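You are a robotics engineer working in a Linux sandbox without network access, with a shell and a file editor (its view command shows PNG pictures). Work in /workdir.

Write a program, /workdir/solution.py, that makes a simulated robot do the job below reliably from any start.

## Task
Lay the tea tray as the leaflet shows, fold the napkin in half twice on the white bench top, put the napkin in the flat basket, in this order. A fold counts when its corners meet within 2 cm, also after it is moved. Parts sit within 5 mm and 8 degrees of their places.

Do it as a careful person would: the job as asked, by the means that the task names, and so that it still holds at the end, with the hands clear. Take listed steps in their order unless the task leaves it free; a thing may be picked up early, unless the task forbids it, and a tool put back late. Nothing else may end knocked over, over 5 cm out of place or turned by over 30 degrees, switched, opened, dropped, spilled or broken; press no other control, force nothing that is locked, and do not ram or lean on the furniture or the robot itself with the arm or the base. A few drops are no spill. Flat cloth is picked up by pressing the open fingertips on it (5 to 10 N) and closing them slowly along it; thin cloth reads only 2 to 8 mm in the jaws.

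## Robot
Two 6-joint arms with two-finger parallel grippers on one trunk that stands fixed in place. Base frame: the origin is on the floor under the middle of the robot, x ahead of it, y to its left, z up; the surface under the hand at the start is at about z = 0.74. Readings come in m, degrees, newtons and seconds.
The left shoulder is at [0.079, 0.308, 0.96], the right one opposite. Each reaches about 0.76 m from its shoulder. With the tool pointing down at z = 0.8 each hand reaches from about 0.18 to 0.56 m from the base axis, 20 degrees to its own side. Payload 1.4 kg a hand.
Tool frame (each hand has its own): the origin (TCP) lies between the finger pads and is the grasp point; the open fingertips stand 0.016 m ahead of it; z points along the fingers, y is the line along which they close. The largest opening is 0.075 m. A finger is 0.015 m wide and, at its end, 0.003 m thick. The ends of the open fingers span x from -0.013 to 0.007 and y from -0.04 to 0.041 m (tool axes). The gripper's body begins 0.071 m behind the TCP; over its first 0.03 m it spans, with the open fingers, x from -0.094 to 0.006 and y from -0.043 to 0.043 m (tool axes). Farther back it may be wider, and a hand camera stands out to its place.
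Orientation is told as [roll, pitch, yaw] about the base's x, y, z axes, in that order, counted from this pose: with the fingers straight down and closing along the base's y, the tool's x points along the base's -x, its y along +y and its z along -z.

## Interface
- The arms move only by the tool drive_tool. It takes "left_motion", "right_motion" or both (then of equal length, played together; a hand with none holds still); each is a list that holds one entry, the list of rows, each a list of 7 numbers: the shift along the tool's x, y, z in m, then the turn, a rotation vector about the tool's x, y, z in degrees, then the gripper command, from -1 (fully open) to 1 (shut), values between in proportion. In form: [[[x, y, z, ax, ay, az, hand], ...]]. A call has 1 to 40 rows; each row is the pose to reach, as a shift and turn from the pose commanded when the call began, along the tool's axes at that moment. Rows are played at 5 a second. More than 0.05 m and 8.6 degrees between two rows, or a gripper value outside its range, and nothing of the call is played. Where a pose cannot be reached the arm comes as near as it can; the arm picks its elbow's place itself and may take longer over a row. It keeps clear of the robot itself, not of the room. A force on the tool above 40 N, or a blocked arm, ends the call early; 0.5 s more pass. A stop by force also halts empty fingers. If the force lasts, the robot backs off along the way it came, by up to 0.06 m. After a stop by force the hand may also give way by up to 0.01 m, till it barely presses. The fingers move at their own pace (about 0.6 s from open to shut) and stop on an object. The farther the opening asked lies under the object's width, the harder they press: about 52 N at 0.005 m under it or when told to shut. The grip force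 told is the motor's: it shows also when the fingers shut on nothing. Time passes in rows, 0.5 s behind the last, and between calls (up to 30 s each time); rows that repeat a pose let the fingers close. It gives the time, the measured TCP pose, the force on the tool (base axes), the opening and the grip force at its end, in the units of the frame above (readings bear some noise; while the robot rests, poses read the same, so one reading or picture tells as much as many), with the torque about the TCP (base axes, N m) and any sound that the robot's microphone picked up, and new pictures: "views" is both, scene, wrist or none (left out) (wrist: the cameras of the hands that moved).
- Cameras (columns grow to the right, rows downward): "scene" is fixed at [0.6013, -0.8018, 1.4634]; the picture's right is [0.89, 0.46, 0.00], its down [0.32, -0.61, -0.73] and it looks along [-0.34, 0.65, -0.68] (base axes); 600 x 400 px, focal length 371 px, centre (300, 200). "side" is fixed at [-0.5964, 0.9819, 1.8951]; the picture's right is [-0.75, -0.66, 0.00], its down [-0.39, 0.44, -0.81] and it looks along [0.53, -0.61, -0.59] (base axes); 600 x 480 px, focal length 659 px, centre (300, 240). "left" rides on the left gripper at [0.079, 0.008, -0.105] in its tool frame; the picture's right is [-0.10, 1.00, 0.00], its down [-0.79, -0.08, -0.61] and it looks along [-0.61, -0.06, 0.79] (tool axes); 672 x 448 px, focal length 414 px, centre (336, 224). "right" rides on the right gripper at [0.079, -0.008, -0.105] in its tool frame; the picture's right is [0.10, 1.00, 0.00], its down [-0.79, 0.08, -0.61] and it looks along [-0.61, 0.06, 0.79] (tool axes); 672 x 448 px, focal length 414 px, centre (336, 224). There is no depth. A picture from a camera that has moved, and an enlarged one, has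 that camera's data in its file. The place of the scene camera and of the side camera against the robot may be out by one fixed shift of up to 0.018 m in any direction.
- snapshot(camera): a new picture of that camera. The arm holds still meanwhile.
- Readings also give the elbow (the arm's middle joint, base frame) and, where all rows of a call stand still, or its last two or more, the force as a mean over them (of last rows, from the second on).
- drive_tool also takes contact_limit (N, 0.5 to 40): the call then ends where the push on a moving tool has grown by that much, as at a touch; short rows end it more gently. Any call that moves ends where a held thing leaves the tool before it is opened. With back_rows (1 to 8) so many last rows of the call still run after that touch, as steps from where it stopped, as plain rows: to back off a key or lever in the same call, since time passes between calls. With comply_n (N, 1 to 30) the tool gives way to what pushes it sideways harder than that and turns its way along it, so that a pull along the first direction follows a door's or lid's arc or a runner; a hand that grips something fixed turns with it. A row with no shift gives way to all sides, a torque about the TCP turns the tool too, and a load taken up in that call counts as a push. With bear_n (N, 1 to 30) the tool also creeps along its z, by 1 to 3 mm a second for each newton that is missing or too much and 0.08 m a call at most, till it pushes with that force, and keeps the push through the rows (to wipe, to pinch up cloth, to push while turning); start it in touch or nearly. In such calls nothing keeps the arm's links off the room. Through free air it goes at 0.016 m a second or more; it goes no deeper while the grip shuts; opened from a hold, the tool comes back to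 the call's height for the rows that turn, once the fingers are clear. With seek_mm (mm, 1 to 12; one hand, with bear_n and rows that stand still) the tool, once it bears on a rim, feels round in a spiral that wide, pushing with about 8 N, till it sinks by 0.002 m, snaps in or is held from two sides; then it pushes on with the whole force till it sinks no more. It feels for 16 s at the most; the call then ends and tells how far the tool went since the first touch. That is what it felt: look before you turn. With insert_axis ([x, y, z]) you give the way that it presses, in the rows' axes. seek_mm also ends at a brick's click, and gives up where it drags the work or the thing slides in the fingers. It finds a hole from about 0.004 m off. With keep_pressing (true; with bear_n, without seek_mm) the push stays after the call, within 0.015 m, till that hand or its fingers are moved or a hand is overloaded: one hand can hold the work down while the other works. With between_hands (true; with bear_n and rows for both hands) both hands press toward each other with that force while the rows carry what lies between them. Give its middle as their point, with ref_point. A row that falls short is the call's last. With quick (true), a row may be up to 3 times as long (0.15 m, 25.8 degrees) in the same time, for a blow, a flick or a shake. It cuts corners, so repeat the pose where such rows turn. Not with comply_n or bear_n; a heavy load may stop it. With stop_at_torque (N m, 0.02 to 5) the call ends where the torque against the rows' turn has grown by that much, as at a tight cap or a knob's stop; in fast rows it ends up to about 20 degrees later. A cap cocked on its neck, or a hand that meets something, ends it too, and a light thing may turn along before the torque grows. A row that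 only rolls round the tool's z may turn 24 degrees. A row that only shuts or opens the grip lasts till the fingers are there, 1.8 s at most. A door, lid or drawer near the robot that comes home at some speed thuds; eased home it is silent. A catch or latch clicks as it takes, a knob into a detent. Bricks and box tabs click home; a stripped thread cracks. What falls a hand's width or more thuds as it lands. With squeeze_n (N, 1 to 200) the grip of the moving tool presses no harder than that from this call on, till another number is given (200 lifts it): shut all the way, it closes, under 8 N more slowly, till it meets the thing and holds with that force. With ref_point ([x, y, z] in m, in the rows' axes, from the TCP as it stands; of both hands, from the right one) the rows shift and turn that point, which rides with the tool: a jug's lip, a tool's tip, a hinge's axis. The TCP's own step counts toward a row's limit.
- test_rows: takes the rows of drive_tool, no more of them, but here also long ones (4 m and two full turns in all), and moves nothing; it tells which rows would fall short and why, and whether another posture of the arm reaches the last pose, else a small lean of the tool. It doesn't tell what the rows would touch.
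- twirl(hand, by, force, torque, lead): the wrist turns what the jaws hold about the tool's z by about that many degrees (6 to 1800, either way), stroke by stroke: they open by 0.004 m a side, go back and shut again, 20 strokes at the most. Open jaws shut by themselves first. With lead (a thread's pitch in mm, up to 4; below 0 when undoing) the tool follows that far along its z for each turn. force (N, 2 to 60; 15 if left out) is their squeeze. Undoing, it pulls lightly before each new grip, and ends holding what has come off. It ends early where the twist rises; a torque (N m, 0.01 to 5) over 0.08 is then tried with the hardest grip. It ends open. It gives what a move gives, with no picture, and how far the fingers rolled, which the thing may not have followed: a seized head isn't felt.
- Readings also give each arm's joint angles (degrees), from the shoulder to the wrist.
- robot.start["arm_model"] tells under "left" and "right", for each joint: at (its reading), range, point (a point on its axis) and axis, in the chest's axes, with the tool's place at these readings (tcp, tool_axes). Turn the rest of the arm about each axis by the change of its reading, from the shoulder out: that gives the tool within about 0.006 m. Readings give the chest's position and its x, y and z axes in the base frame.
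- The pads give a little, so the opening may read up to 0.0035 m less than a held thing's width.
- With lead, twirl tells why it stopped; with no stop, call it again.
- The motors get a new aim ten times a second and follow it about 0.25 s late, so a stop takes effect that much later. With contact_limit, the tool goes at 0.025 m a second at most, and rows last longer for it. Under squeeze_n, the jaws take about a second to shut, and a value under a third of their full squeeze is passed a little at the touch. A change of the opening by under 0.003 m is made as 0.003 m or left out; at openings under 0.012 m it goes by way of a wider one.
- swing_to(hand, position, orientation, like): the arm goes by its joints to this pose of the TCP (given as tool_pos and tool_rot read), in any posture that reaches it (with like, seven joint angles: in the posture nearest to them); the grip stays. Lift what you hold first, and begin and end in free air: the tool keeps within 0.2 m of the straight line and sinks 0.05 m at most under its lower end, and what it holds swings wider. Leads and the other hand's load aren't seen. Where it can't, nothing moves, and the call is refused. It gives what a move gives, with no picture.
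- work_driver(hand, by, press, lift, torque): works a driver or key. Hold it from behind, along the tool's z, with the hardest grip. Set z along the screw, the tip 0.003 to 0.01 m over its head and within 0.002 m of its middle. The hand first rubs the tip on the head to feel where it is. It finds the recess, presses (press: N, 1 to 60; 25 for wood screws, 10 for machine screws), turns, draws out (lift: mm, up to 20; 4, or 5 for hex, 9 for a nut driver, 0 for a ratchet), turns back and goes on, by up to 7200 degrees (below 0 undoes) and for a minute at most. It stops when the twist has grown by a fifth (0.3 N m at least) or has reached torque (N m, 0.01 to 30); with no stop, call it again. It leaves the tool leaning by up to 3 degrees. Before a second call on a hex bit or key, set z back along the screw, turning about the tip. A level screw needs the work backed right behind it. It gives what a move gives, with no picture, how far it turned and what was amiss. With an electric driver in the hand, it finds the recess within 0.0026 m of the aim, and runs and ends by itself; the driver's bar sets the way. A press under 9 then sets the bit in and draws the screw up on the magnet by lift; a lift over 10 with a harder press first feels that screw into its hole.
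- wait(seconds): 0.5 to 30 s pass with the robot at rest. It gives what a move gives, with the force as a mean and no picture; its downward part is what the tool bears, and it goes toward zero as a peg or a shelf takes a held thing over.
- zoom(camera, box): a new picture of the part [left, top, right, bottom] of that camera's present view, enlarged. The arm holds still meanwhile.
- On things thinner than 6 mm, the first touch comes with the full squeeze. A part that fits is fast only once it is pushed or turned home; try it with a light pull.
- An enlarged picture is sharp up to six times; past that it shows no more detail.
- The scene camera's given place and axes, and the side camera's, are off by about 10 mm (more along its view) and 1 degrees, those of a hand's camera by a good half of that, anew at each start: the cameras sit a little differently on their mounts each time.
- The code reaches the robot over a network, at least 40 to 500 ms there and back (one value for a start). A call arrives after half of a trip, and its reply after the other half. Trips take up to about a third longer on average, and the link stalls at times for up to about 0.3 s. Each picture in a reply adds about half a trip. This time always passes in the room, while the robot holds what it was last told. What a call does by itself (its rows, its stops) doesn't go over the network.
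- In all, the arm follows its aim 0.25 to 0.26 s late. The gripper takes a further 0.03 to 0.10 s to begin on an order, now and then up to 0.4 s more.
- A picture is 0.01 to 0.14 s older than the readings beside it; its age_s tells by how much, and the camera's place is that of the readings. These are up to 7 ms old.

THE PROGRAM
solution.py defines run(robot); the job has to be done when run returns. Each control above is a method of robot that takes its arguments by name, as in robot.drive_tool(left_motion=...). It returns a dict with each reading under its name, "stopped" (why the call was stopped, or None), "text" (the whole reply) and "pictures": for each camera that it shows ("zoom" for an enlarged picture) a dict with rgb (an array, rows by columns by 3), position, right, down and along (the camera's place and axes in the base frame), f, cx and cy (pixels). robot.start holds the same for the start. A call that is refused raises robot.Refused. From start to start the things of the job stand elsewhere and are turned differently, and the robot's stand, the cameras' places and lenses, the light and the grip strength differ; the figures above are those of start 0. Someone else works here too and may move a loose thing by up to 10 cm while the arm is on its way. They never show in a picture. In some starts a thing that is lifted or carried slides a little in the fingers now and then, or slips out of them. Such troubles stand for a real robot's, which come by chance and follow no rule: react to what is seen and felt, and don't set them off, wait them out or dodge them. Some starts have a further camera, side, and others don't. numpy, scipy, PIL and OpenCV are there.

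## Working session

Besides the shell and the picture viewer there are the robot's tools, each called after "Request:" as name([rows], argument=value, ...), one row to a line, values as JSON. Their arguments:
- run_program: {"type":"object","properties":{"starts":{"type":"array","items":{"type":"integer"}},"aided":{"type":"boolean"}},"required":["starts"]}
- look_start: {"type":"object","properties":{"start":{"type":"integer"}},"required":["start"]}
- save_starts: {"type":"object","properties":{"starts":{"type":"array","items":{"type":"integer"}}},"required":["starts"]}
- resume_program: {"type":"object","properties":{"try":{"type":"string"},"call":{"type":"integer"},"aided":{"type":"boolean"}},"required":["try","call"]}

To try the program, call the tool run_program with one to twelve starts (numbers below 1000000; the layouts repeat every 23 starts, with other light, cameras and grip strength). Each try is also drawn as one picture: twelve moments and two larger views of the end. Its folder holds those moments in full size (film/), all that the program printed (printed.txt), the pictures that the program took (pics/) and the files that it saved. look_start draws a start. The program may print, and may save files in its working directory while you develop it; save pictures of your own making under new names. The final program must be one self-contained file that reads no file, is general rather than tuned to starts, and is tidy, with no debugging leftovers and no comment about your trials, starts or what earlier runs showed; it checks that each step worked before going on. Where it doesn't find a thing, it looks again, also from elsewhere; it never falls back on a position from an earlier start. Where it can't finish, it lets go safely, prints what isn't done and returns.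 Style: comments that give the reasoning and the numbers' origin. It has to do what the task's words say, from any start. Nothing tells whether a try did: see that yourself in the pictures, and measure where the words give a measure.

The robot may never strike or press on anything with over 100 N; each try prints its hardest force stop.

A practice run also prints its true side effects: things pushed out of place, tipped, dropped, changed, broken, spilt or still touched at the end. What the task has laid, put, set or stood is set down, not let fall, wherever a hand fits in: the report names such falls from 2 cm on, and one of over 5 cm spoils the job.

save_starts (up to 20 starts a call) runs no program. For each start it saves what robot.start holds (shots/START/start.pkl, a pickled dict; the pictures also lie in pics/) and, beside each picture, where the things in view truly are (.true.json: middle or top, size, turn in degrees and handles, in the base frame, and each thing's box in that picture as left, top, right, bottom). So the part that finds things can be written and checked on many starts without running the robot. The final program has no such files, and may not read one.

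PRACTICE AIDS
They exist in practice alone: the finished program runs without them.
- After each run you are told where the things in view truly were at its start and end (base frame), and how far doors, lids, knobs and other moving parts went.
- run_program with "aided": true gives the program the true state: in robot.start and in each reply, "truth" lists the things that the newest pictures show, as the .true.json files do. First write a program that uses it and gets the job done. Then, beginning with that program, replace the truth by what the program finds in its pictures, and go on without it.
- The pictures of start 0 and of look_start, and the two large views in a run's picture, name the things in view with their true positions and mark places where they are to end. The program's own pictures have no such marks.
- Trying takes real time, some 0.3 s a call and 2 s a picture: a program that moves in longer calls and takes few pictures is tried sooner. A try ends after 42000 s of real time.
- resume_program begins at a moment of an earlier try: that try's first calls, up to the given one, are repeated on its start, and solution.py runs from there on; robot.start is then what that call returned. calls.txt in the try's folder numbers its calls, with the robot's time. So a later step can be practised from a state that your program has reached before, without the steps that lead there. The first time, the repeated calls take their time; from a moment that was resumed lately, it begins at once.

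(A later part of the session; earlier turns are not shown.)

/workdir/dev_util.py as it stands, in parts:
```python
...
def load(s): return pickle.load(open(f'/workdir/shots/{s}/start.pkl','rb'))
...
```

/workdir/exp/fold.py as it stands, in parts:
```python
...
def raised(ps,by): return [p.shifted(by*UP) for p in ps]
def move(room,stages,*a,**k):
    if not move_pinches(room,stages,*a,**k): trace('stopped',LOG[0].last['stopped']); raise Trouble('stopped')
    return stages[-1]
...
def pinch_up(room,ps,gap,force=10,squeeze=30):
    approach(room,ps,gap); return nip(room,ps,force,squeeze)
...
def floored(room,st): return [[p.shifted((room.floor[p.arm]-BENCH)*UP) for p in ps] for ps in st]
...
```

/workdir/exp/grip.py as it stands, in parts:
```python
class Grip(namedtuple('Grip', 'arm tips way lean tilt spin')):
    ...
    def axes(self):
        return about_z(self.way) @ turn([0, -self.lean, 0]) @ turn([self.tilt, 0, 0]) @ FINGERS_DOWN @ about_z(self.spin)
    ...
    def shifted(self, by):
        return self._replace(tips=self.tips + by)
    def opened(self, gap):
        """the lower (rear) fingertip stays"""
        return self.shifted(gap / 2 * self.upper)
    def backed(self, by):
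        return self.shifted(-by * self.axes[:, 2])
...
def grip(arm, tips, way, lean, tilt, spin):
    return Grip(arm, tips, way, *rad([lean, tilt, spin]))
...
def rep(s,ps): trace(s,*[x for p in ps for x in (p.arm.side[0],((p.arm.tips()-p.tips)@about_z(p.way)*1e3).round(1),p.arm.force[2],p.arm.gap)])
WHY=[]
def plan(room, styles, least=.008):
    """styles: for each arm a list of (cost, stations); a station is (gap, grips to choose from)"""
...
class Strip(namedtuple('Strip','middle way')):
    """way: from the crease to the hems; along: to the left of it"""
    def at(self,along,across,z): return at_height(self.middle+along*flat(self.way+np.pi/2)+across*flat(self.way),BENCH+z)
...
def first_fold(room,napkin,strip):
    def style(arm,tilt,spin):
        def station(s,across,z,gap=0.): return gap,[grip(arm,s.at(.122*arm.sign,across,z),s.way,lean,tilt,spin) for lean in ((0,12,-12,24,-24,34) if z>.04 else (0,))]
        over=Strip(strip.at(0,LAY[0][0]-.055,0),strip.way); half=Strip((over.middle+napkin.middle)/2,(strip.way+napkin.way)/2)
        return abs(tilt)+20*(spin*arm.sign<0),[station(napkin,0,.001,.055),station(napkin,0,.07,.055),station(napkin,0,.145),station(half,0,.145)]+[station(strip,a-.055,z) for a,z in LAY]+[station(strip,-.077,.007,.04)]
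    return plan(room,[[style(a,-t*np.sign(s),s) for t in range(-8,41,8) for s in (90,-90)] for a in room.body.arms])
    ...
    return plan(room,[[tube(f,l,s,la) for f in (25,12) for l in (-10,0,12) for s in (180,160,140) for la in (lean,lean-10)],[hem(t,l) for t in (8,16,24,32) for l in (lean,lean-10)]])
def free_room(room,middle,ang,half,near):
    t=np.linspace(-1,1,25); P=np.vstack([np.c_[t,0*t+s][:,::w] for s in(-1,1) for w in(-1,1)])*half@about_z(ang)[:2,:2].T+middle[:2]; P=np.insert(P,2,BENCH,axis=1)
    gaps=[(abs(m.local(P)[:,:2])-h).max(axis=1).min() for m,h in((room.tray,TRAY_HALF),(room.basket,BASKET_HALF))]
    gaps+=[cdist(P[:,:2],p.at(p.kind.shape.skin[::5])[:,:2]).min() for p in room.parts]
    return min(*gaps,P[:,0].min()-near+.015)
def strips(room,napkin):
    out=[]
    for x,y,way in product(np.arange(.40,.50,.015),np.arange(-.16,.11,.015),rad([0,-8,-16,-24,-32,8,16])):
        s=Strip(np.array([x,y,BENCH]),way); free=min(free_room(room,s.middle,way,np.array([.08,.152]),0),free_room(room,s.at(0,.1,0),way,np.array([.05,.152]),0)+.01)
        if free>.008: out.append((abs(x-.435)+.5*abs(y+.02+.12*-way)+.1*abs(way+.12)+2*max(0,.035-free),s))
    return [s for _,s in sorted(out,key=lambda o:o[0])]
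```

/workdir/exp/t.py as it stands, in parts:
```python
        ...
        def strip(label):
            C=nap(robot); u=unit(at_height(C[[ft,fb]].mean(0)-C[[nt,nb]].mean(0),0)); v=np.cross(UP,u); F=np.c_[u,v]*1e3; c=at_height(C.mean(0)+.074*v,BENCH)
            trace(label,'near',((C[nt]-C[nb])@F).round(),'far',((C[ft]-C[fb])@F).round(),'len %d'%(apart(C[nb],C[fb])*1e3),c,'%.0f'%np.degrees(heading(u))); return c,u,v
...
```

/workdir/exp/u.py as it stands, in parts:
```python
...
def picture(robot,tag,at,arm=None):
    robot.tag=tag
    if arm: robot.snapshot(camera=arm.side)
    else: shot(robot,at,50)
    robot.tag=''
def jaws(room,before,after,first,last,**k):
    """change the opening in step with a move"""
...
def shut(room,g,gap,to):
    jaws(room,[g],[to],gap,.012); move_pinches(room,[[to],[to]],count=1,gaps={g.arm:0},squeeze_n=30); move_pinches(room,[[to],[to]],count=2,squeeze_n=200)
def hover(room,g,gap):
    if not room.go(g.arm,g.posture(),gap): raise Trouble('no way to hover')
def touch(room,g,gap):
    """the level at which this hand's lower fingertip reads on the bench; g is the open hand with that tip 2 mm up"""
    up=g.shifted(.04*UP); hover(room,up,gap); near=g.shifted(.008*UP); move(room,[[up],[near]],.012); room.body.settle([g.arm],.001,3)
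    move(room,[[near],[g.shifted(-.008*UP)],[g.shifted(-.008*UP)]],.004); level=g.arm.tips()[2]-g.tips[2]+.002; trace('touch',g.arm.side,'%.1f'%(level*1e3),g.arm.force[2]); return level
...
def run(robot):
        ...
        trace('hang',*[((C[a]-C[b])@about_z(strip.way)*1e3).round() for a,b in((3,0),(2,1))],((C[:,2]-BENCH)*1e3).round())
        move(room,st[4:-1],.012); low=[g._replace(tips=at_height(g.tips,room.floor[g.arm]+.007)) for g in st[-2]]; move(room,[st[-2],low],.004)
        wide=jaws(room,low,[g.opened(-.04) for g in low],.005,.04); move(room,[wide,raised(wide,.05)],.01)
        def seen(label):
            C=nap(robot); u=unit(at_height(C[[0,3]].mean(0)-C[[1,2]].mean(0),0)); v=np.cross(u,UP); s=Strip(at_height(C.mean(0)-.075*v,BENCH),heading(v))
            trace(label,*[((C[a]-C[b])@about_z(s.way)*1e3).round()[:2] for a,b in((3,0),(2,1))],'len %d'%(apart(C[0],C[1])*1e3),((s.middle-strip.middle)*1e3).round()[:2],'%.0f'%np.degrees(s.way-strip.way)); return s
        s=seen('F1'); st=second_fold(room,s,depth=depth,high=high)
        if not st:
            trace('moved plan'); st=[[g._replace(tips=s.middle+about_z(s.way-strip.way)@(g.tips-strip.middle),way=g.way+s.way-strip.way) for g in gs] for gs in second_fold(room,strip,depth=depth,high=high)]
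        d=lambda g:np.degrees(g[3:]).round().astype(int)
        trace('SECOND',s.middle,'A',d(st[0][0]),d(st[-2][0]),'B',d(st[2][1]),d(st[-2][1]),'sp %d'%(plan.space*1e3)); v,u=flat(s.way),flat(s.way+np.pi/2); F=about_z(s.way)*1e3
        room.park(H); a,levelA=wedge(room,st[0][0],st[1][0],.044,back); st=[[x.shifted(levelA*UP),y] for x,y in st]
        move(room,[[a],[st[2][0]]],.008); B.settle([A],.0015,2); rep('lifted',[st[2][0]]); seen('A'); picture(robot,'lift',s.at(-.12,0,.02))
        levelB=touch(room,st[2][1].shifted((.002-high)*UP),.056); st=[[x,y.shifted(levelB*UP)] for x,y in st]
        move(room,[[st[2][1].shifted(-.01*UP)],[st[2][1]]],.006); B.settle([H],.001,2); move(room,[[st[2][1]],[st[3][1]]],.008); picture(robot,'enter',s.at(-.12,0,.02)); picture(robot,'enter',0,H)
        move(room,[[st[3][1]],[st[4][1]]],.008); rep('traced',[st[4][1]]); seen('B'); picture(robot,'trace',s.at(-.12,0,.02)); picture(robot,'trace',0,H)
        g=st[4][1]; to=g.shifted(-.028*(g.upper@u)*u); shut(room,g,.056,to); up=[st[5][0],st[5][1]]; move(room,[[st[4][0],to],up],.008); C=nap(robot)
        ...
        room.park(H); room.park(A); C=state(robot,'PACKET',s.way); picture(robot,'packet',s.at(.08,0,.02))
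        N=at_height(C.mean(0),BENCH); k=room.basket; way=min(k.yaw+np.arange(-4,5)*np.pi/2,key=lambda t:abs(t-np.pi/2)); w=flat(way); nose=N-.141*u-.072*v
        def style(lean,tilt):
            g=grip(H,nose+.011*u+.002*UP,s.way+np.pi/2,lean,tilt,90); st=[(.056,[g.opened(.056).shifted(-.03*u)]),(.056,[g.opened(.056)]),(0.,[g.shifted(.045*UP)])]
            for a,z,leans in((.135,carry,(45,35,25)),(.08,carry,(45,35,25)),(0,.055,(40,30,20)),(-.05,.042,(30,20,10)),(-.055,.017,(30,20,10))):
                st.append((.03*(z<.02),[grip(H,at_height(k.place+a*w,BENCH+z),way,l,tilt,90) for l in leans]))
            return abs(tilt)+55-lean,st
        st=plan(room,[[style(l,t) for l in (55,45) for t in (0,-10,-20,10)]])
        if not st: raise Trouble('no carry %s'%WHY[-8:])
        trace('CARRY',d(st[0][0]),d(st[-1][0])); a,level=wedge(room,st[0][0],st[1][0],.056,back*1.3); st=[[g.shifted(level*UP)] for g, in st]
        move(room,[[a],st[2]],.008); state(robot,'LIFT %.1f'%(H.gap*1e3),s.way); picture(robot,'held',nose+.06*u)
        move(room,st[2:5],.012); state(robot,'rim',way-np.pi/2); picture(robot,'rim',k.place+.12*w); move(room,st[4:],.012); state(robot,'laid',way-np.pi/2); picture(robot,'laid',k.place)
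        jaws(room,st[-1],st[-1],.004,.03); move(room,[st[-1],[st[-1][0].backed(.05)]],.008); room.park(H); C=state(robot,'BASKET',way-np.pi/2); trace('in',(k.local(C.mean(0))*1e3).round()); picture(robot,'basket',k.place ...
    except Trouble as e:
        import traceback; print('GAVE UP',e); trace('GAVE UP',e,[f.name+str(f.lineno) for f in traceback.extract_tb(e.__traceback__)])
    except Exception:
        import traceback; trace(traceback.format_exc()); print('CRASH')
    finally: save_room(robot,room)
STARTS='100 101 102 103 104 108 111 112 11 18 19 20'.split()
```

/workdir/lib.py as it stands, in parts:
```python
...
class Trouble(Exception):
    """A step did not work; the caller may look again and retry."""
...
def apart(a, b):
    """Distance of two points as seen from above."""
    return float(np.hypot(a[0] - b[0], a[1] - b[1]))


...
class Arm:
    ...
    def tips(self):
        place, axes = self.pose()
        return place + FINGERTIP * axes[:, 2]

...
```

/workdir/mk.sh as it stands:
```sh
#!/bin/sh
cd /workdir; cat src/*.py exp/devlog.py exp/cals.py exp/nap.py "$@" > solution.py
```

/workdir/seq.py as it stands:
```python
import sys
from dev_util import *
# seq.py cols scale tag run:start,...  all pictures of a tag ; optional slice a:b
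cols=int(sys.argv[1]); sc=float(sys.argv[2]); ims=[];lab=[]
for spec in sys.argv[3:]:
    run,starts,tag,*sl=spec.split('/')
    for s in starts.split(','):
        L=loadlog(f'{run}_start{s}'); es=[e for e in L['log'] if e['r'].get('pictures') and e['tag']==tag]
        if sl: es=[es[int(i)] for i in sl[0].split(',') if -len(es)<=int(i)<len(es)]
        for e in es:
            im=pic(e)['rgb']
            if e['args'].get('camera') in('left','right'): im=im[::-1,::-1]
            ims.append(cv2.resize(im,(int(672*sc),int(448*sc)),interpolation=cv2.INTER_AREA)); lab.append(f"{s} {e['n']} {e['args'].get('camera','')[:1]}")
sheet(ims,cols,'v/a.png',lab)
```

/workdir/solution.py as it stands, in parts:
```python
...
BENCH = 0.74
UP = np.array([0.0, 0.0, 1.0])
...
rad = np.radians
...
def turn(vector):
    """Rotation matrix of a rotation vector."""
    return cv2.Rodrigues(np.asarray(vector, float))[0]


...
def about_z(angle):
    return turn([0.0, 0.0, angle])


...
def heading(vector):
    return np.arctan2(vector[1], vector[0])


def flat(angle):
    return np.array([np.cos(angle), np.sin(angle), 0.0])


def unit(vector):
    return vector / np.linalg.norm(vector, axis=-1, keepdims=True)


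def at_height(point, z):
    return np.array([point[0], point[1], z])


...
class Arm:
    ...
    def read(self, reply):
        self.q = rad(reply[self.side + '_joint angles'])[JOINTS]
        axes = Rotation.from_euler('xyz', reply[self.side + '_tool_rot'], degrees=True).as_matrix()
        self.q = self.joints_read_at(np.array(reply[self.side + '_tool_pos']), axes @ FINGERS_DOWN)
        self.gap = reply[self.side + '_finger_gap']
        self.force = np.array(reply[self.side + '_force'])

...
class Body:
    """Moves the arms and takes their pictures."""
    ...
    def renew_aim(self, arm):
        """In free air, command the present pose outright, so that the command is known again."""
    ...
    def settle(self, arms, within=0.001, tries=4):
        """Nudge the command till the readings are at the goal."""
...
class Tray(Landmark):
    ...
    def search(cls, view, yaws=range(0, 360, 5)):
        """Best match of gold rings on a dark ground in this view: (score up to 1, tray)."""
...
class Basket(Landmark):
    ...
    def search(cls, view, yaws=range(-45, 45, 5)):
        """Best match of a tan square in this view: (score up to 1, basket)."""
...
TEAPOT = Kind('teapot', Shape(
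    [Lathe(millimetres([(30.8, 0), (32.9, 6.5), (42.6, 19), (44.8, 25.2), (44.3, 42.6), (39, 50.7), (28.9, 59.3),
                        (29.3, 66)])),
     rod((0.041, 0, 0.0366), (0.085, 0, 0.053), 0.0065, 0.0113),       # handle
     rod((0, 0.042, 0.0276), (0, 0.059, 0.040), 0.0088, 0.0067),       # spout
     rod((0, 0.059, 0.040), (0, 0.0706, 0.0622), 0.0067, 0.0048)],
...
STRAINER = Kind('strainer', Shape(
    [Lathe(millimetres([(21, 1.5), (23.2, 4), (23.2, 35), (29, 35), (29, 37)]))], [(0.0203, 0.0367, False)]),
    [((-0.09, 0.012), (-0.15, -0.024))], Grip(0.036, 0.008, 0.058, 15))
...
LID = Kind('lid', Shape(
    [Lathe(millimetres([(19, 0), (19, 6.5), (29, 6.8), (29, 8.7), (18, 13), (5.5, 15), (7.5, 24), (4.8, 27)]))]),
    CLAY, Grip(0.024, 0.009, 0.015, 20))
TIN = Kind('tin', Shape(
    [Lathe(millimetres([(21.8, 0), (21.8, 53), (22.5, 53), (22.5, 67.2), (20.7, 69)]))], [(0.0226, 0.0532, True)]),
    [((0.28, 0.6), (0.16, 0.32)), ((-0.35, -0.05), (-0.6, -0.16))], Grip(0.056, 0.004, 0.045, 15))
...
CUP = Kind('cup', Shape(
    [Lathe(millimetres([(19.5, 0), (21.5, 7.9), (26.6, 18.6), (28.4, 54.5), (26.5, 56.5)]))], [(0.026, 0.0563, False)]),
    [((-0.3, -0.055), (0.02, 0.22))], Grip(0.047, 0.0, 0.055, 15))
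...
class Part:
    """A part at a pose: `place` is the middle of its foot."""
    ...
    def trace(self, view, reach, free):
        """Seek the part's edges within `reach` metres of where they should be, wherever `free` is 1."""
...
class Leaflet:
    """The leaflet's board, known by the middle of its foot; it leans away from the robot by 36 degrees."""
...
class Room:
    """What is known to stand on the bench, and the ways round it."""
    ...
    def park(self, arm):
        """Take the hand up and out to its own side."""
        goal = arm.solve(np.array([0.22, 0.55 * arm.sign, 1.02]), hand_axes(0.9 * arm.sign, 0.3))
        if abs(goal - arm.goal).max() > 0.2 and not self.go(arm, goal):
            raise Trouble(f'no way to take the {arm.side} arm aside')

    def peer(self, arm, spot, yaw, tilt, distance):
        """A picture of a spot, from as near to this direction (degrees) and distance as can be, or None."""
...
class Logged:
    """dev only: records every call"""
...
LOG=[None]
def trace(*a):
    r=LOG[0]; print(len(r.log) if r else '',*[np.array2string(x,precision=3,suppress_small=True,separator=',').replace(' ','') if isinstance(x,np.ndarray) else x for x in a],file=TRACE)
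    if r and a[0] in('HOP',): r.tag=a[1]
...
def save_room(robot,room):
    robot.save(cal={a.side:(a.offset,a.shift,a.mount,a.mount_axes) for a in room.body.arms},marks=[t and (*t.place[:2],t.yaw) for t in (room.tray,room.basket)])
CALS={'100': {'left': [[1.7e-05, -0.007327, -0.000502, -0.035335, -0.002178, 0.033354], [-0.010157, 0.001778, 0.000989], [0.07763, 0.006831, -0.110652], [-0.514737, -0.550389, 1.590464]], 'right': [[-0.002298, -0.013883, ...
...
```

View /workdir/v/a.png

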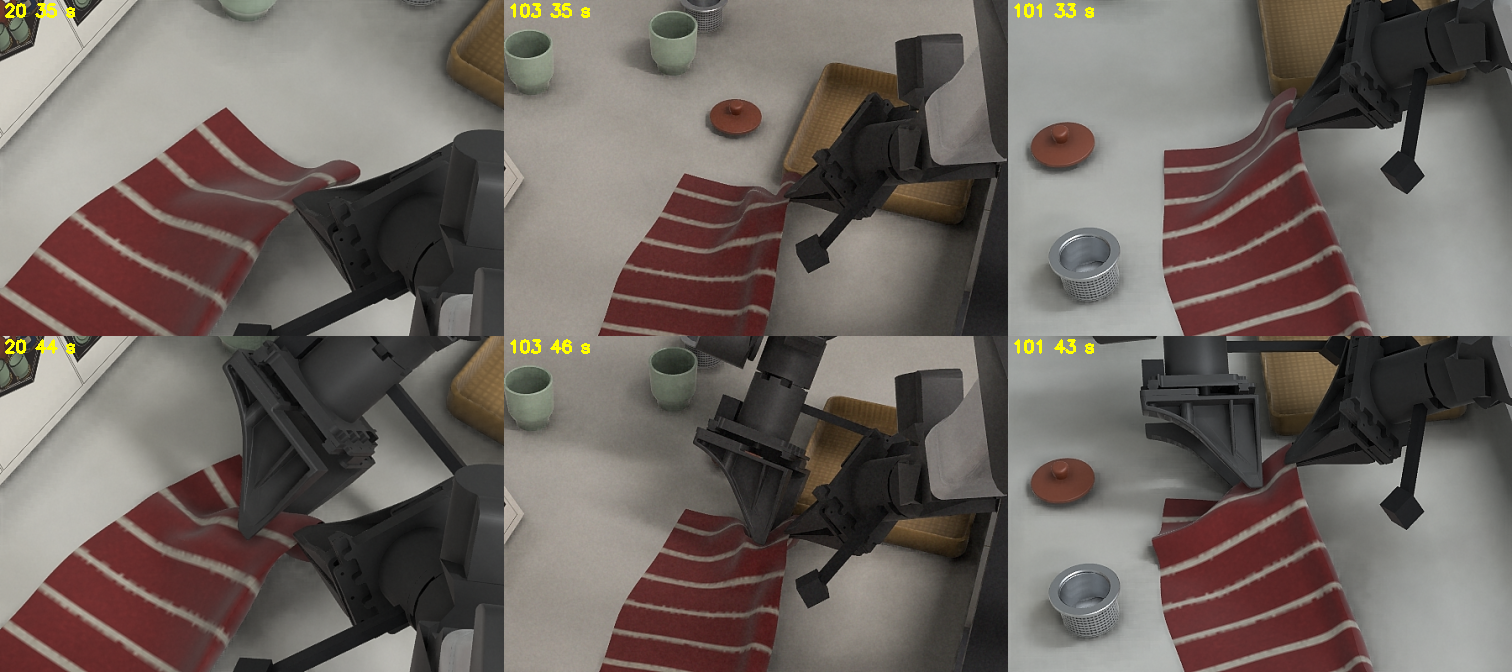

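```bash
cd /workdir && cat > exp/nap.py <<'E'
import os,re
def setup(robot):
    n=re.search(r'start(\d+)',os.getcwd()).group(1)
    if 'arm_model' not in robot.start or 'scene' not in robot.start.get('pictures',{}):
        first=pickle.load(open(f'/workdir/runs/{FIRST_RUN}_start{n}/log.pkl','rb'))['start']
        now={**first,**robot.start,'pictures':first['pictures']}; robot=LOG[0]=Logged(robot); robot.start=robot.last=now; things=first['truth']
        B=Body(type('R',(),{'start':first})); B.robot=robot
        for a in B.arms: a.read(now); a.jaws=a.gap
    else:
        robot=LOG[0]=Logged(robot); B=Body(robot); things=robot.start['truth']
    room=Room(B); c=CALS[n]
    for a in B.arms:
        o,sh,m,r=map(np.array,c[a.side]); a.offset,a.shift,a.mount,a.mount_axes=o,sh,m,turn(r); B.renew_aim(a)
    room.tray,room.basket=Tray(*c['marks'][0]),Basket(*c['marks'][1]); room.unknown=0; room.leaflet=Leaflet([.69,0,BENCH],0.,1.)
    K={'small cup':CUP,'tea tin':TIN,'tea strainer':STRAINER,'teapot lid':LID,'clay teapot':TEAPOT}
    for t in things:
        if t['name'] in K:
            p=at_height(t['centre'],BENCH); R=about_z(rad(t['yaw']))
            room.parts.append(Part(K[t['name']],p-R@[.022,.0145,0]*(t['name']=='clay teapot'),R))
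    return robot,room,n
FIRST_RUN='031'
def nap(robot,label=''):
    for t in robot.last.get('truth',[]):
        if t['name']=='napkin':
            C=np.array(t['own_corners']); d=lambda i,j:((C[i]-C[j])*1e3@about_z(getattr(nap,'ang',0.))).round().astype(int)[:2].tolist()
            if label: trace('NAP',label,'top %d'%((t['top_z']-BENCH)*1e3),'open',t['lies_open'],'x',d(3,0),d(2,1),'y',d(0,1),d(3,2),'max %d'%(cdist(C,C).max()*1e3),'z',((C[:,2]-BENCH)*1e3).round().astype(int))
            return C
def shot(robot,at,half=55):
    p=robot.start['pictures']['scene']; l=np.array([p['right'],p['down'],p['along']])@(at-p['position']); u=np.array([p['cx'],p['cy']])+p['f']*l[:2]/l[2]
    robot.zoom(camera='scene',box=[int(u[0]-1.5*half),int(u[1]-half),int(u[0]+1.5*half),int(u[1]+half)])
E
sed -n '1,/^def run/p' exp/u.py | sed '$d' > exp/tools.py
cat >> exp/tools.py <<'E'
def strip_now(robot):
    C=nap(robot); u=unit(at_height(C[[0,3]].mean(0)-C[[1,2]].mean(0),0)); v=np.cross(u,UP); return Strip(at_height(C.mean(0)-.075*v,BENCH),heading(v))
def tell(robot,s,label):
    """corners in the strip's frame: u from the right end, v from the nose"""
    C=nap(robot); L=(C-s.at(-.152,-.073,0))@np.c_[flat(s.way+np.pi/2),flat(s.way),UP]*1e3
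    trace(label,*[f'{k}'+str(L[i].round().astype(int).tolist()).replace(' ','') for k,i in (('bR',1),('tR',2),('bL',0),('tL',3))],*['%.1f'%(a.gap*1e3) for a in ROOM[0].body.arms]); return C
ROOM=[None]
def guarded(body):
    def run(robot):
        robot,room,n=setup(robot); ROOM[0]=room
        try: body(robot,room,n)
        except Trouble as e:
            import traceback; trace('GAVE UP',e,[f.name+str(f.lineno) for f in traceback.extract_tb(e.__traceback__)])
        except Exception:
            import traceback; trace(traceback.format_exc()); print('CRASH')
        finally: save_room(robot,room)
    return run
E
cat > exp/v.py <<'E'
@guarded
def run(robot,room,n):
    B=room.body; A,H=B.arms; s=strip_now(robot); P=lambda u,v,z:s.at(u*1e-3-.152,v*1e-3-.073,z*1e-3); tell(robot,s,'start')
    room.park(H)
    g=grip(A,P(19,11,3),s.way,20,-25,90); op=g.shifted(.02*np.sin(rad(20))*UP)
    lv=touch(room,op.shifted(-.02*flat(s.way)-.001*UP),.04); g,op=g.shifted(lv*UP),op.shifted(lv*UP)
    move(room,[[op.shifted(-.02*flat(s.way)-.01*UP)],[op.shifted(-.02*flat(s.way)+.02*UP)],[op.shifted(.02*UP)],[op]],.008); B.settle([A],.001,3); rep('at',[op])
    shut(room,op,.04,g); tell(robot,s,'shut')
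    room.peer(H,P(40,110,40),60,25,.27)
    for k,(u,v,z,way,lean,tilt,spin) in enumerate([(28,20,45,-10,35,-20,65),(50,45,80,-25,45,-10,35),(72,66,100,-45,45,0,0),(78,66,118,-45,45,0,0),(88,60,140,-45,45,0,0),(100,50,165,-45,45,0,0)]):
        nxt=grip(A,P(u,v,z)+lv*UP,s.way+rad(way),lean,tilt,spin); move(room,[[g],[nxt]],.012); g=nxt; tell(robot,s,f'at {u},{v},{z}')
        if k>1: picture(robot,'lift',P(70,90,40)); picture(robot,'hand',0,H)
E
./mk.sh exp/fold.py exp/grip.py exp/tools.py exp/v.py; python3 -c "import ast;ast.parse(open('solution.py').read())"; sed -n 18,24p runs/031_start111/calls.txt
```

```text
18 43.4 s drive_tool
19 44.4 s drive_tool
20 46.2 s drive_tool
21 48.2 s drive_tool
22 53.9 s drive_tool
23 57.1 s drive_tool
24 58.5 s drive_tool
```

Request:
resume_program(try="031_start111", call=21, aided=true)

```text
start 111: the program ran to its end; ended at 93 s after 32 calls; force stops 0; side effects: tea napkin is still touched; picture: runs/032_start111/film.png
truly, at the start (base frame, m): tea tray middle [0.363, 0.283, 0.748], turned -90.0 degrees; clay teapot middle [0.565, 0.188, 0.773], turned 3.0 degrees; tea tin middle [0.764, 0.268, 0.774], turned -118.0 degrees; small cup middle [0.487, 0.484, 0.768], turned 100.0 degrees; small cup middle [0.535, -0.304, 0.768], turned -117.0 degrees; small cup middle [0.53, -0.396, 0.768], turned -152.0 degrees; tea strainer middle [0.714, -0.318, 0.758], turned -98.0 degrees; teapot lid middle [0.741, -0.41, 0.753], turned -84.0 degrees; napkin middle [0.45, -0.064, 0.74], its own corners [[0.304, 0.103, 0.742], [0.284, -0.198, 0.741], [0.587, -0.225, 0.741], [0.607, 0.077, 0.741]], 100% lying open; white bench top top [0.578, -0.05, 0.74], turned -90.0 degrees; napkin basket top [0.342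, -0.336, 0.744], turned -84.0 degrees; flat basket middle [0.342, -0.336, 0.754], turned -84.0 degrees
truly, at the end (base frame, m): tea tray middle [0.363, 0.283, 0.748], turned -90.0 degrees; clay teapot middle [0.565, 0.188, 0.773], turned 3.0 degrees; tea tin middle [0.764, 0.268, 0.774], turned -118.0 degrees; small cup middle [0.487, 0.484, 0.768], turned 100.0 degrees; small cup middle [0.535, -0.304, 0.768], turned -117.0 degrees; small cup middle [0.53, -0.396, 0.768], turned -152.0 degrees; tea strainer middle [0.714, -0.318, 0.758], turned -98.0 degrees; teapot lid middle [0.741, -0.41, 0.753], turned -84.0 degrees; napkin middle [0.438, -0.026, 0.792], its own corners [[0.549, 0.056, 0.741], [0.438, -0.146, 0.784], [0.448, -0.145, 0.785], [0.544, 0.055, 0.742]], 30% lying open; white bench top top [0.578, -0.05, 0.74], turned -90.0 degrees; napkin basket top [0.342, -0.336, 0.744], turned -84.0 degrees; flat basket middle [0.342, -0.336, 0.754], turned -84.0 degrees; leaflet middle [0.762, -0.048, 0.873], turned -92.0 degrees
```

```bash
cd /workdir; cat runs/032_start111/trace.txt | cut -c1-160; python3 seq.py 4 0.6 032/111/lift 032/111/hand
```

```text
2 start bR[2,144,1] tR[-1,152,2] bL[305,150,1] tL[302,146,2] 40.3 39.6
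9 touch left 7.0 7.8
13 at l [1.5,-0.5,0.8] -0.5 0.0403
16 shut bR[2,145,1] tR[-1,153,2] bL[305,150,1] tL[302,146,2] 1.9 74.6
19 at 28,20,45 bR[2,138,1] tR[0,145,2] bL[305,150,1] tL[302,146,2] 1.9 74.6
20 at 50,45,80 bR[2,131,1] tR[0,139,1] bL[304,151,1] tL[301,147,2] 1.9 74.6
21 at 72,66,100 bR[3,124,4] tR[0,130,5] bL[304,151,1] tL[301,148,2] 1.9 74.6
24 at 78,66,118 bR[8,93,2] tR[5,111,7] bL[303,151,1] tL[300,148,2] 1.9 74.6
27 at 88,60,140 bR[14,78,23] tR[25,110,23] bL[294,152,1] tL[292,148,2] 1.9 74.6
30 at 100,50,165 bR[44,91,45] tR[52,104,44] bL[272,146,1] tL[270,142,2] 1.9 74.6
```

View /workdir/v/a.png

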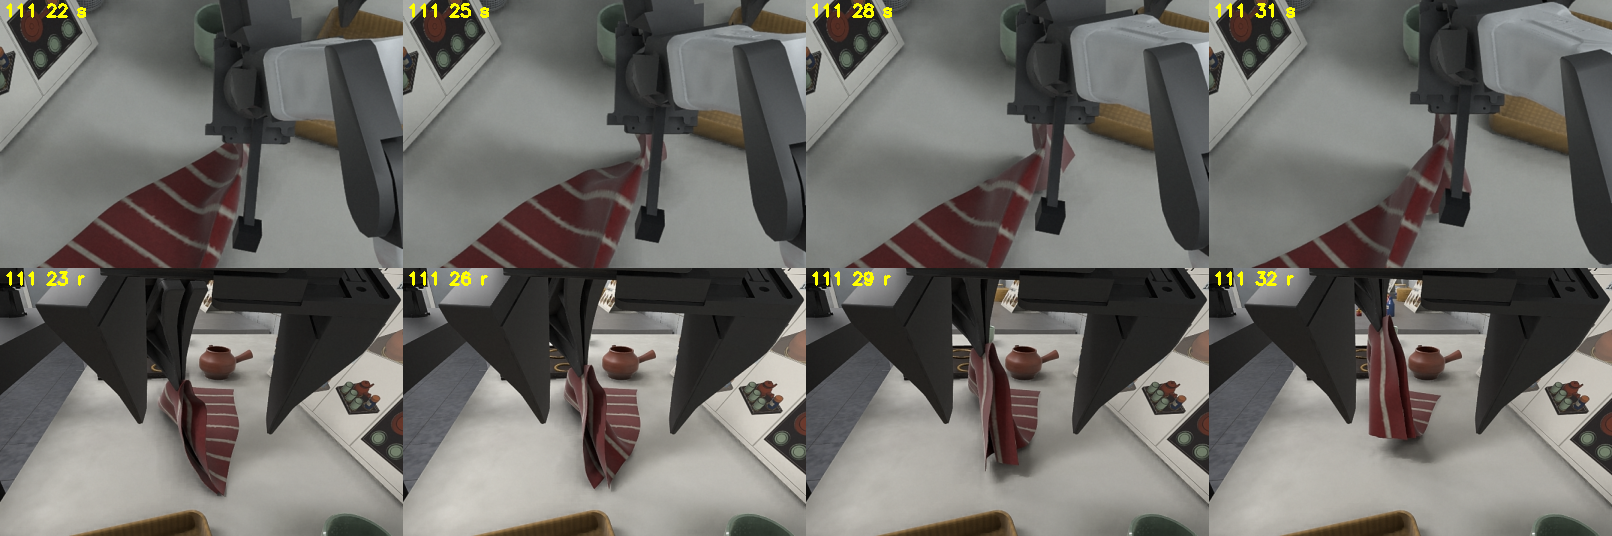

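```bash
cd /workdir
python3 - <<'E'
s=open('exp/grip.py').read()
a=s.index('FLIP=['); b=s.index('def free_room')
new='''class Flap(namedtuple('Flap','corner way mirror')):
    """u runs along the crease from the end that is lifted, v from the crease toward the hems (way); mirror 1: u is left of v. mm, degrees"""
    def at(self,u,v,z): return at_height(self.corner+(u*self.mirror*flat(self.way+np.pi/2)+v*flat(self.way))/1e3,BENCH+z/1e3)
    def grip(self,arm,u,v,z,way,lean,tilt,spin): m=self.mirror; return grip(arm,self.at(u,v,z),self.way+m*rad(way),lean,m*tilt,m*spin)
    @property
    def u(self): return self.mirror*flat(self.way+np.pi/2)
    @property
    def v(self): return flat(self.way)
def flap_of(strip,m=1): return Flap(strip.at(-.152*m,-.073,0),strip.way,m)
FLIP_A=[(90,42,100,-25,50,0),(125,22,100,-8,55,-10),(175,18,92,0,55,-30),(220,16,66,0,52,-55),(255,16,42,0,48,-75),(283,16,24,0,45,-90)]
FLIP_B=[(62,122,55,40),(115,126,92,25),(172,128,92,10),(219,128,65,0),(254,128,38,0),(282,128,16,0)]
def second_fold(room,f,fin=(70,62,96),bite=(30,118,14)):
    A,B=room.body.arms[::f.mirror]
    def tube(way,tilt,last):
        low=f.grip(A,19,11,3,way,20,-tilt,90); op=low.shifted(.007*UP)
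        st=[(.04,[op.shifted(-.02*f.v)]),(.04,[op]),(0.,[f.grip(A,28,20,45,way-10,35,-tilt*.8,65)]),(0.,[f.grip(A,50,45,80,-25,45,-10,35)])]+[(0.,[f.grip(A,*fin,w,l,0,0) for w,l in((-45,45),(-45,55),(-30,45))])]*3
        st+=[(0.,[f.grip(A,u,v,z,w,l+d,last*-s/90,s) for d in (0,-10)]) for u,v,z,w,l,s in FLIP_A]
        return abs(way)+tilt/2+abs(last)/2,st+[(.03,[st[-1][1][0].opened(.03).shifted(-.03*f.v+.006*UP)])]
    def hem(way,lean,spin,tilt):
        g=f.grip(B,*bite,way,lean,0,spin); out=g.shifted(-.04*f.u+.015*UP)
        st=[(.064,[out.shifted(.05*UP-.02*f.u)])]*5+[(.064,[out]),(.064,[g])]
        st+=[(0.,[f.grip(B,u,v,z,90,l+d,-tilt,spin) for d in (0,10,20,30,38) if l+d<50]) for u,v,z,l in FLIP_B]
        return abs(way-90)/2+abs(lean-40)+abs(spin-140)/2+abs(tilt)/2,st+[(.04,[x.shifted(.03*f.u) for x in st[-1][1]])]
    st=plan(room,[[tube(w,t,l) for w in(0,-15) for t in (12,25,35) for l in (0,-12,12)],[hem(w,l,s,t) for w in (90,70) for l in (40,28) for s in (140,120) for t in (0,12,24)]])
    return st
'''
open('exp/grip.py','w').write(s[:a]+new+s[b:])
E
cat t55.py t56.py; cat fake.py
```

```text
exec(open('t45.py').read().split("if __name__")[0]); exec(open('exp/grip.py').read())
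from collections import Counter
for n in map(int,sys.argv[1].split(',')):
    room,C=laid_room(n); c=C.mean(0); nap_=Strip(c,heading((C[[3,2]]-C[[0,1]]).mean(0))); t0=time.time(); WHY.clear(); S=strips(room,nap_); got=None; W=Counter()
    for k,s in enumerate(S[:int(sys.argv[2])]):
        WHY.clear(); st=second_fold(room,s)
        if not st: W[Counter(w for w in WHY if w[0]==WHY[-1][0]).most_common(1)[0][0]]+=1; continue
        sp=plan.space; WHY.clear(); f=first_fold(room,nap_,s)
        if not f: W[('F1',)+Counter(w for w in WHY if w[0]==WHY[-1][0]).most_common(1)[0][0]]+=1; continue
        got=k; break
    d=lambda g:np.degrees(g[3:]).round().astype(int).tolist()
    print(n,c[:2].round(2),len(S),got,'%.0fs'%(time.time()-t0),dict(W),*([s.middle[:2].round(3),round(np.degrees(s.way)),'sp %.0f'%(sp*1e3),'A',d(st[0][0]),d(st[-2][0]),'B',d(st[2][1]),d(st[-2][1]),'F1',d(f[0][0]),d(f[0][1])] if got is not None else []),flush=True)
# dry run with a crude cloth stand-in
exec(open('t44.py').read().split("S={}")[0]); S={}
def trace(*a):
    if a[0]=='FIRST': S['s']=G['Strip'](a[1],a[2])
    if a[0]=='traced': S['g']=1
    if a[0]=='held': S['p']=1
    if verbose or a[0] in('FIRST','SECOND','CARRY','GAVE UP') or 'Traceback' in str(a[0]): print(*[np.round(x,2) if isinstance(x,(float,np.ndarray)) else x for x in a],end=' | ')
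G['Body']=FB; G['shot']=lambda *a:None; G['picture']=lambda *a:None; G['save_room']=lambda r,room: print(' rows',room.body.n,'apart',round(room.body.worst,3))
nap0=G['nap']; init=FB.__init__
def keep(s,r): init(s,r); S['B']=s
FB.__init__=keep
def fake_nap(robot,label=''):
    C=nap0(robot,'').copy()
    if 's' in S:
        s=S['s']; C=np.array([s.at(.152*k,.075,0) for k in (1,-1,-1,1)])
        if 'g' in S: C[1:3]=S['B'].right.tips()+.019*flat(s.way)+.02*UP
        if 'p' in S: C[1:3]=C[0]
    return C
G['nap']=fake_nap
for n in (sys.argv[1].split(',')):
    class R: start=dict(load(int(n)%23),truth=truth(int(n)%23)); Refused=Exception; wait=lambda **k:dict(R.start,pictures={})
    G['trace']=trace; S.clear(); G['os'].getcwd=lambda:'start'+n; print(n,end=' '); t0=time.time(); G['run'](R); sys.stdout.flush()
"""kinematic stand-in for the robot, to test planning offline"""
from dev_util import *
from lib import *
import time
class FakeBody(Body):
    def __init__(s,start):
        s.left,s.right=s.arms=Arm(start,'left'),Arm(start,'right'); s.n=0
    def play(s,tracks,gaps=None,**o):
        for a,t in tracks.items():
            s.n+=len(t); a.q=a.goal=np.array(t[-1]); 
            if gaps and a in gaps: a.jaws=a.gap=np.ravel(gaps[a])[-1]
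        return True
    def look(s,arm): return arm.pose()
    def renew_aim(s,arm): pass
    def settle(s,*a,**k): pass
if __name__=='__main__':
  for n in (0,6,11,17):
    B=FakeBody(load(n)); room=Room(B); T={t['name']:t for t in truth(n)}; t0=time.time()
    def sh(vs): print(' '.join('-' if v is None else '(%.2f %.2f %.2f|%d %d)'%(*v[0],np.degrees(heading(v[1][:,1]))-90,np.degrees(np.arccos(-v[1][2,2]))) for v in vs),B.n,round(time.time()-t0,1))
    for arm,nm in ((B.left,'tea tray'),(B.right,'flat basket')):
        room.park(B.other(arm))
        if n==0: sh(overview(room,arm,OVERVIEW))
        sh([room.peer(arm,np.array(T[nm]['centre']),*l) for l in ROUND_LOOKS])
    sh([room.peer(arm,np.array(T['tea tray']['centre']),*l) for l in SIDE_LOOKS])
```

```bash
cd /workdir && cat >> exp/tools.py <<'E'
def tube_grip(room,out,op,gap):
    """out: open hand beside the crease, op: over it; lower tip 3 mm up"""
    B=room.body; lv=touch(room,out.shifted(-.001*UP),gap); out,op=out.shifted(lv*UP),op.shifted(lv*UP)
    move(room,[[out.shifted(-.01*UP)],[out.shifted(.022*UP)],[op.shifted(.022*UP)],[op]],.008); B.settle([op.arm],.001,3)
    g=op.shifted(-gap/2*np.sin(op.lean)*UP); shut(room,op,gap,g); return g,lv
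def centre_fold(robot,room,st,strip):
    C0=nap(robot); ps=pinch_up(room,st[0],.055); C=nap(robot); v=unit(C0[3]-C0[0])
    trace('draw',[int(round((C[i]-C0[i])@v*1e3*s)) for i,s in((0,1),(3,-1),(1,1),(2,-1))])
    st=floored(room,st); move(room,[ps]+st[1:5],.014); move(room,[st[4]]*2,count=6)
    move(room,st[4:-1],.012); low=[g._replace(tips=at_height(g.tips,room.floor[g.arm]+.007)) for g in st[-2]]; move(room,[st[-2],low],.004)
    wide=jaws(room,low,[g.opened(-.04) for g in low],.005,.04); move(room,[wide,raised(wide,.05)],.01)
E
cat > exp/w.py <<'E'
STARTS='100 101 102 103 104 108 111 112 11 18 19 20'.split()
def fold2(robot,room,s,st,i):
    B=room.body; A,H=B.arms; f=flap_of(s); d=lambda g:np.degrees(g[3:]).round().astype(int); F=np.c_[f.u,f.v,UP]*1e3
    trace('SECOND',s.middle,'A',d(st[0][0]),d(st[-2][0]),'B',d(st[6][1]),d(st[-2][1]),'sp %d'%(plan.space*1e3))
    room.park(H); a,lv=tube_grip(room,st[0][0],st[1][0],.04); st=[[x.shifted(lv*UP),y.shifted((room.floor[H]-BENCH+.001)*UP)] for x,y in st]
    if A.gap<.0008: raise Trouble('empty')
    move(room,[[a]]+[x[:1] for x in st[2:5]],.012); B.settle([A],.002,2); tell(robot,s,'fin')
    hover(room,st[4][1],.064); move(room,[st[4][1:],st[5][1:]],.012); B.settle([H],.0015,2); picture(robot,'enter',0,H); move(room,[st[5][1:],st[6][1:]],.008); B.settle([H],.0015,2); tell(robot,s,'in')
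    g=st[6][1]; to=g.shifted(-.004*UP); shut(room,g,.064,to); tell(robot,s,'grip'); picture(robot,'grip',0,H)
    move(room,[[st[6][0],to]]+st[7:10],.012); C=tell(robot,s,'top'); picture(robot,'flip',s.at(0,0,.04)); trace('rel',*[((C[k]-H.tips())@F).round() for k in (1,2)])
    if max(np.linalg.norm(C[k]-H.tips()) for k in (1,2))>.06: raise Trouble('no grip')
    def aimed(gs): by=at_height(nap(robot)[[0,3]].mean(0)-f.at(304,148,0),0); return [g.shifted(by) for g in gs]
    rest=[aimed(gs) for gs in st[10:12]]; move(room,[st[9]]+rest,.01); B.settle(B.arms,.0015,2); down=aimed(st[12]); move(room,[rest[-1],down],.006); B.settle(B.arms,.0015,2); tell(robot,s,'down'); picture(robot,'down',s.at(.08,0,.02))
    a,=jaws(room,down[:1],[down[0].opened(.03)],.004,.03); out=a.shifted(-.03*f.v+.006*UP); move(room,[[a],[out],[out.backed(.03)]],.008); tell(robot,s,'A off')
    b=down[1]; outer=b.axes[:,1]*np.sign(b.axes[:,1]@(f.u+f.v)); w=unit(at_height(outer,0)); wide=b.shifted(.02*outer)
    jaws(room,[b],[wide],.004,.04); tell(robot,s,'B open'); end=wide.shifted(.03*unit(w+f.u)); move(room,[[wide],[end],[end.shifted(.04*UP)]],.008)
    room.park(H); room.park(A); C=tell(robot,s,'PACKET'); trace('max %d'%(cdist(C,C).max()*1e3)); picture(robot,'packet',s.at(.08,0,.02))
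def carry(robot,room,s,high):
    H=room.body.right; f=flap_of(s); u,v=f.u,f.v; C=nap(robot); d=lambda g:np.degrees(g[3:]).round().astype(int)
    N=at_height(C.mean(0),BENCH); k=room.basket; way=min(k.yaw+np.arange(-4,5)*np.pi/2,key=lambda t:abs(t-np.pi/2)); w=flat(way); nose=N-.143*u-.072*v
    def style(tilt,spin):
        g=grip(H,nose+.013*u+.003*UP,s.way+np.pi/2,20,tilt,spin); op=g.shifted(.008*UP); st=[(.048,[op.shifted(-.02*u)]),(.048,[op]),(0.,[g.shifted(.03*UP-.005*u)._replace(lean=rad(l)) for l in (40,30,20)])]
        for a,z,leans in((.135,high,(45,35,25)),(.08,high,(45,35,25)),(0,.05,(40,30,20)),(-.05,.04,(30,20,10)),(-.06,.02,(30,20,10))):
            st.append((.03*(z<.021),[grip(H,at_height(k.place+a*w,BENCH+z),way,l,tilt,spin) for l in leans]))
        return abs(tilt),st
    st=plan(room,[[style(t,90) for t in (0,-10,-20,10)]])
    if not st: raise Trouble('no carry %s'%WHY[-8:])
    a,lv=tube_grip(room,st[0][0],st[1][0],.048); st=[[g.shifted(lv*UP)] for g, in st]
    def say(label):
        C=nap(robot); R=about_z(way-np.pi/2); trace(label,*[np.round((C[i]-C[0])@R*1e3).astype(int) for i in (3,2,1)],'max %d'%(cdist(C,C).max()*1e3),((C[0]-k.place)@R*1e3).round())
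    move(room,[[a],st[2]],.008); say('LIFT %.1f'%(H.gap*1e3)); picture(robot,'held',nose+.06*u)
    move(room,st[2:5],.012); say('rim'); picture(robot,'rim',k.place+.12*w); move(room,st[4:],.012); say('laid'); picture(robot,'laid',k.place)
    jaws(room,st[-1],st[-1],.004,.03); move(room,[st[-1],[st[-1][0].backed(.05)]],.008); room.park(H); say('BASKET'); picture(robot,'basket',k.place)
@guarded
def run(robot,room,n):
    i=STARTS.index(n); C=nap(robot); napkin=Strip(C.mean(0),heading((C[[3,2]]-C[[0,1]]).mean(0)))
    for strip in strips(room,napkin)[:150]:
        st=second_fold(room,flap_of(strip)) and first_fold(room,napkin,strip)
        if st: break
    else: raise Trouble('no plan')
    trace('FIRST',strip.middle,strip.way); centre_fold(robot,room,st,strip); s=strip_now(robot); tell(robot,s,'F1')
    st=second_fold(room,flap_of(s))
    if not st:
        trace('moved plan'); st=[[g._replace(tips=s.middle+about_z(s.way-strip.way)@(g.tips-strip.middle),way=g.way+s.way-strip.way) for g in gs] for gs in second_fold(room,flap_of(strip))]
    fold2(robot,room,s,st,i); carry(robot,room,s,(.05,.07)[i%2])
E
./mk.sh exp/fold.py exp/grip.py exp/tools.py exp/w.py; sed -n 1,30p t44.py | cut -c1-220; sed -n 1,30p t45.py | cut -c1-200
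```

```text
# dry run of the napkin experiment with a kinematic stand-in
import sys,os,time; from fake import *
src=open('solution.py').read().replace("open('trace.txt','w',buffering=1)","None")
G={}; exec(src,G); verbose=len(sys.argv)>2
class FB(G['Body']):
    def __init__(s,r): s.left,s.right=s.arms=G['Arm'](r.start,'left'),G['Arm'](r.start,'right'); s.n=0; s.worst=1
    def play(s,tracks,gaps=None,pushes=None,**o):
        n=len(next(iter(tracks.values()))); s.n+=n+3
        for a,t in tracks.items():
            rows=np.array(a.rows(t,np.broadcast_to((gaps or {}).get(a,a.jaws),n),np.broadcast_to((pushes or {}).get(a,0.),n))[0]); prev=np.zeros(7)
            for r in rows:
                if np.linalg.norm(r[:3]-prev[:3])>.05 or np.linalg.norm(turn_of(turn(rad(r[3:6]))@turn(rad(prev[3:6])).T))>rad(8.6): import traceback; print('BIGROW',[f.name+":"+str(f.lineno) for f in traceback.extract_s
                prev=r
        for i in range(n):
            for a,t in tracks.items(): a.q=a.goal=np.array(t[i])
            (c,r),(c2,r2)=(G['arm_balls'](a,a.q,.02) for a in s.arms); v=(cdist(c,c2)-r[:,None]-r2).min(); s.worst=min(s.worst,v)
            if v<0 and i==n-1: import traceback; print("CLASH",round(v,3),[f.name+":"+str(f.lineno) for f in traceback.extract_stack()[1:-1]])
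        for a in tracks:
            a.force=np.array([0,0,np.ravel((pushes or {}).get(a,0.))[-1]])
            if gaps and a in gaps: a.jaws=np.ravel(gaps[a])[-1]; a.gap=max(a.jaws,.003)
        return True
    def look(s,arm): return arm.pose()
    def renew_aim(s,arm): pass
    def settle(s,*a,**k): pass
    def take(s,r): return r
S={}
def trace(*a):
    if a[0]=='FIRST': S['first']=a[1],rad(a[2]),a[3]
    if a[0]=='SECOND': S['H']=a[1]; S['sign']=1 if a[4]=='left' else -1; S['H']=a[1]+[.135,0,0]
    if verbose or a[0] in('FIRST','SECOND','THIRD','skip','GAVE UP') or 'Traceback' in str(a[0]): print(*a,end=' | ')
import sys,os,time; from fake import *
exec(open('solution.py').read().replace("open('trace.txt','w',buffering=1)","None")); trace=lambda *a:None
def laid_room(n,cal='100'):
    st=load(n); T=truth(n)
    class B: pass
    B.arms=B.left,B.right=Arm(st,'left'),Arm(st,'right'); B.other=lambda a: B.arms[a is B.left]
    for a in B.arms:
        o,sh,m,r=map(np.array,CALS[cal][a.side]); a.offset,a.shift,a.mount,a.mount_axes=o,sh,m,turn(r)
    room=Room(B); room.unknown=0; room.leaflet=Leaflet([.72,0,BENCH],0.,1.); N={t['name']:t for t in T}
    room.tray,room.basket=(K(*N[k]['centre'][:2],rad(N[k]['yaw'])) for K,k in((Tray,'tea tray'),(Basket,'flat basket')))
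    for kind,xy in((TEAPOT,(-.045,.035)),(TIN,(.075,.05)),(CUP,(-.075,-.058)),(CUP,(0,-.058)),(CUP,(.075,-.058))):
        room.parts.append(Part(kind,at_height(room.tray.place+room.tray.axes@[*xy,0],TRAY_FLOOR),room.tray.axes))
    return room,np.array(N['napkin']['own_corners'])
if __name__=='__main__':
  for n in map(int,sys.argv[1].split(',')):
    room,C=laid_room(n); c=C.mean(0); print(n,c.round(2))
    for al in (40,50,60,75) if c[1]<.02 else (-40,-50,-60,-75):
      print(' al',al,' y',(c[1]+np.arange(.08,-.1,-.02)).round(2))
      for x in (.45,.425,.40):
        s=''
        for y in c[1]+np.arange(.08,-.1,-.02):
            m,a=np.array([x,y,BENCH]),rad(al)
            if free_room(room,m,a,np.array([.08,.152]),min(.235,c[0]-.16))<.005: s+='    #  '; continue
            s+='   '+'.2'[all(plan(room,[end_mark(m,a,i)],.056,.045,112) for i in(.015,.04))]+''.join('.+-'[d*bool(plan(room,[lay_marks(m,a,d)[i] for i in(-1,0)]+[(at_height(c,BENCH+.001),0.,(0,))],.1
        print('  ',x,s)
```

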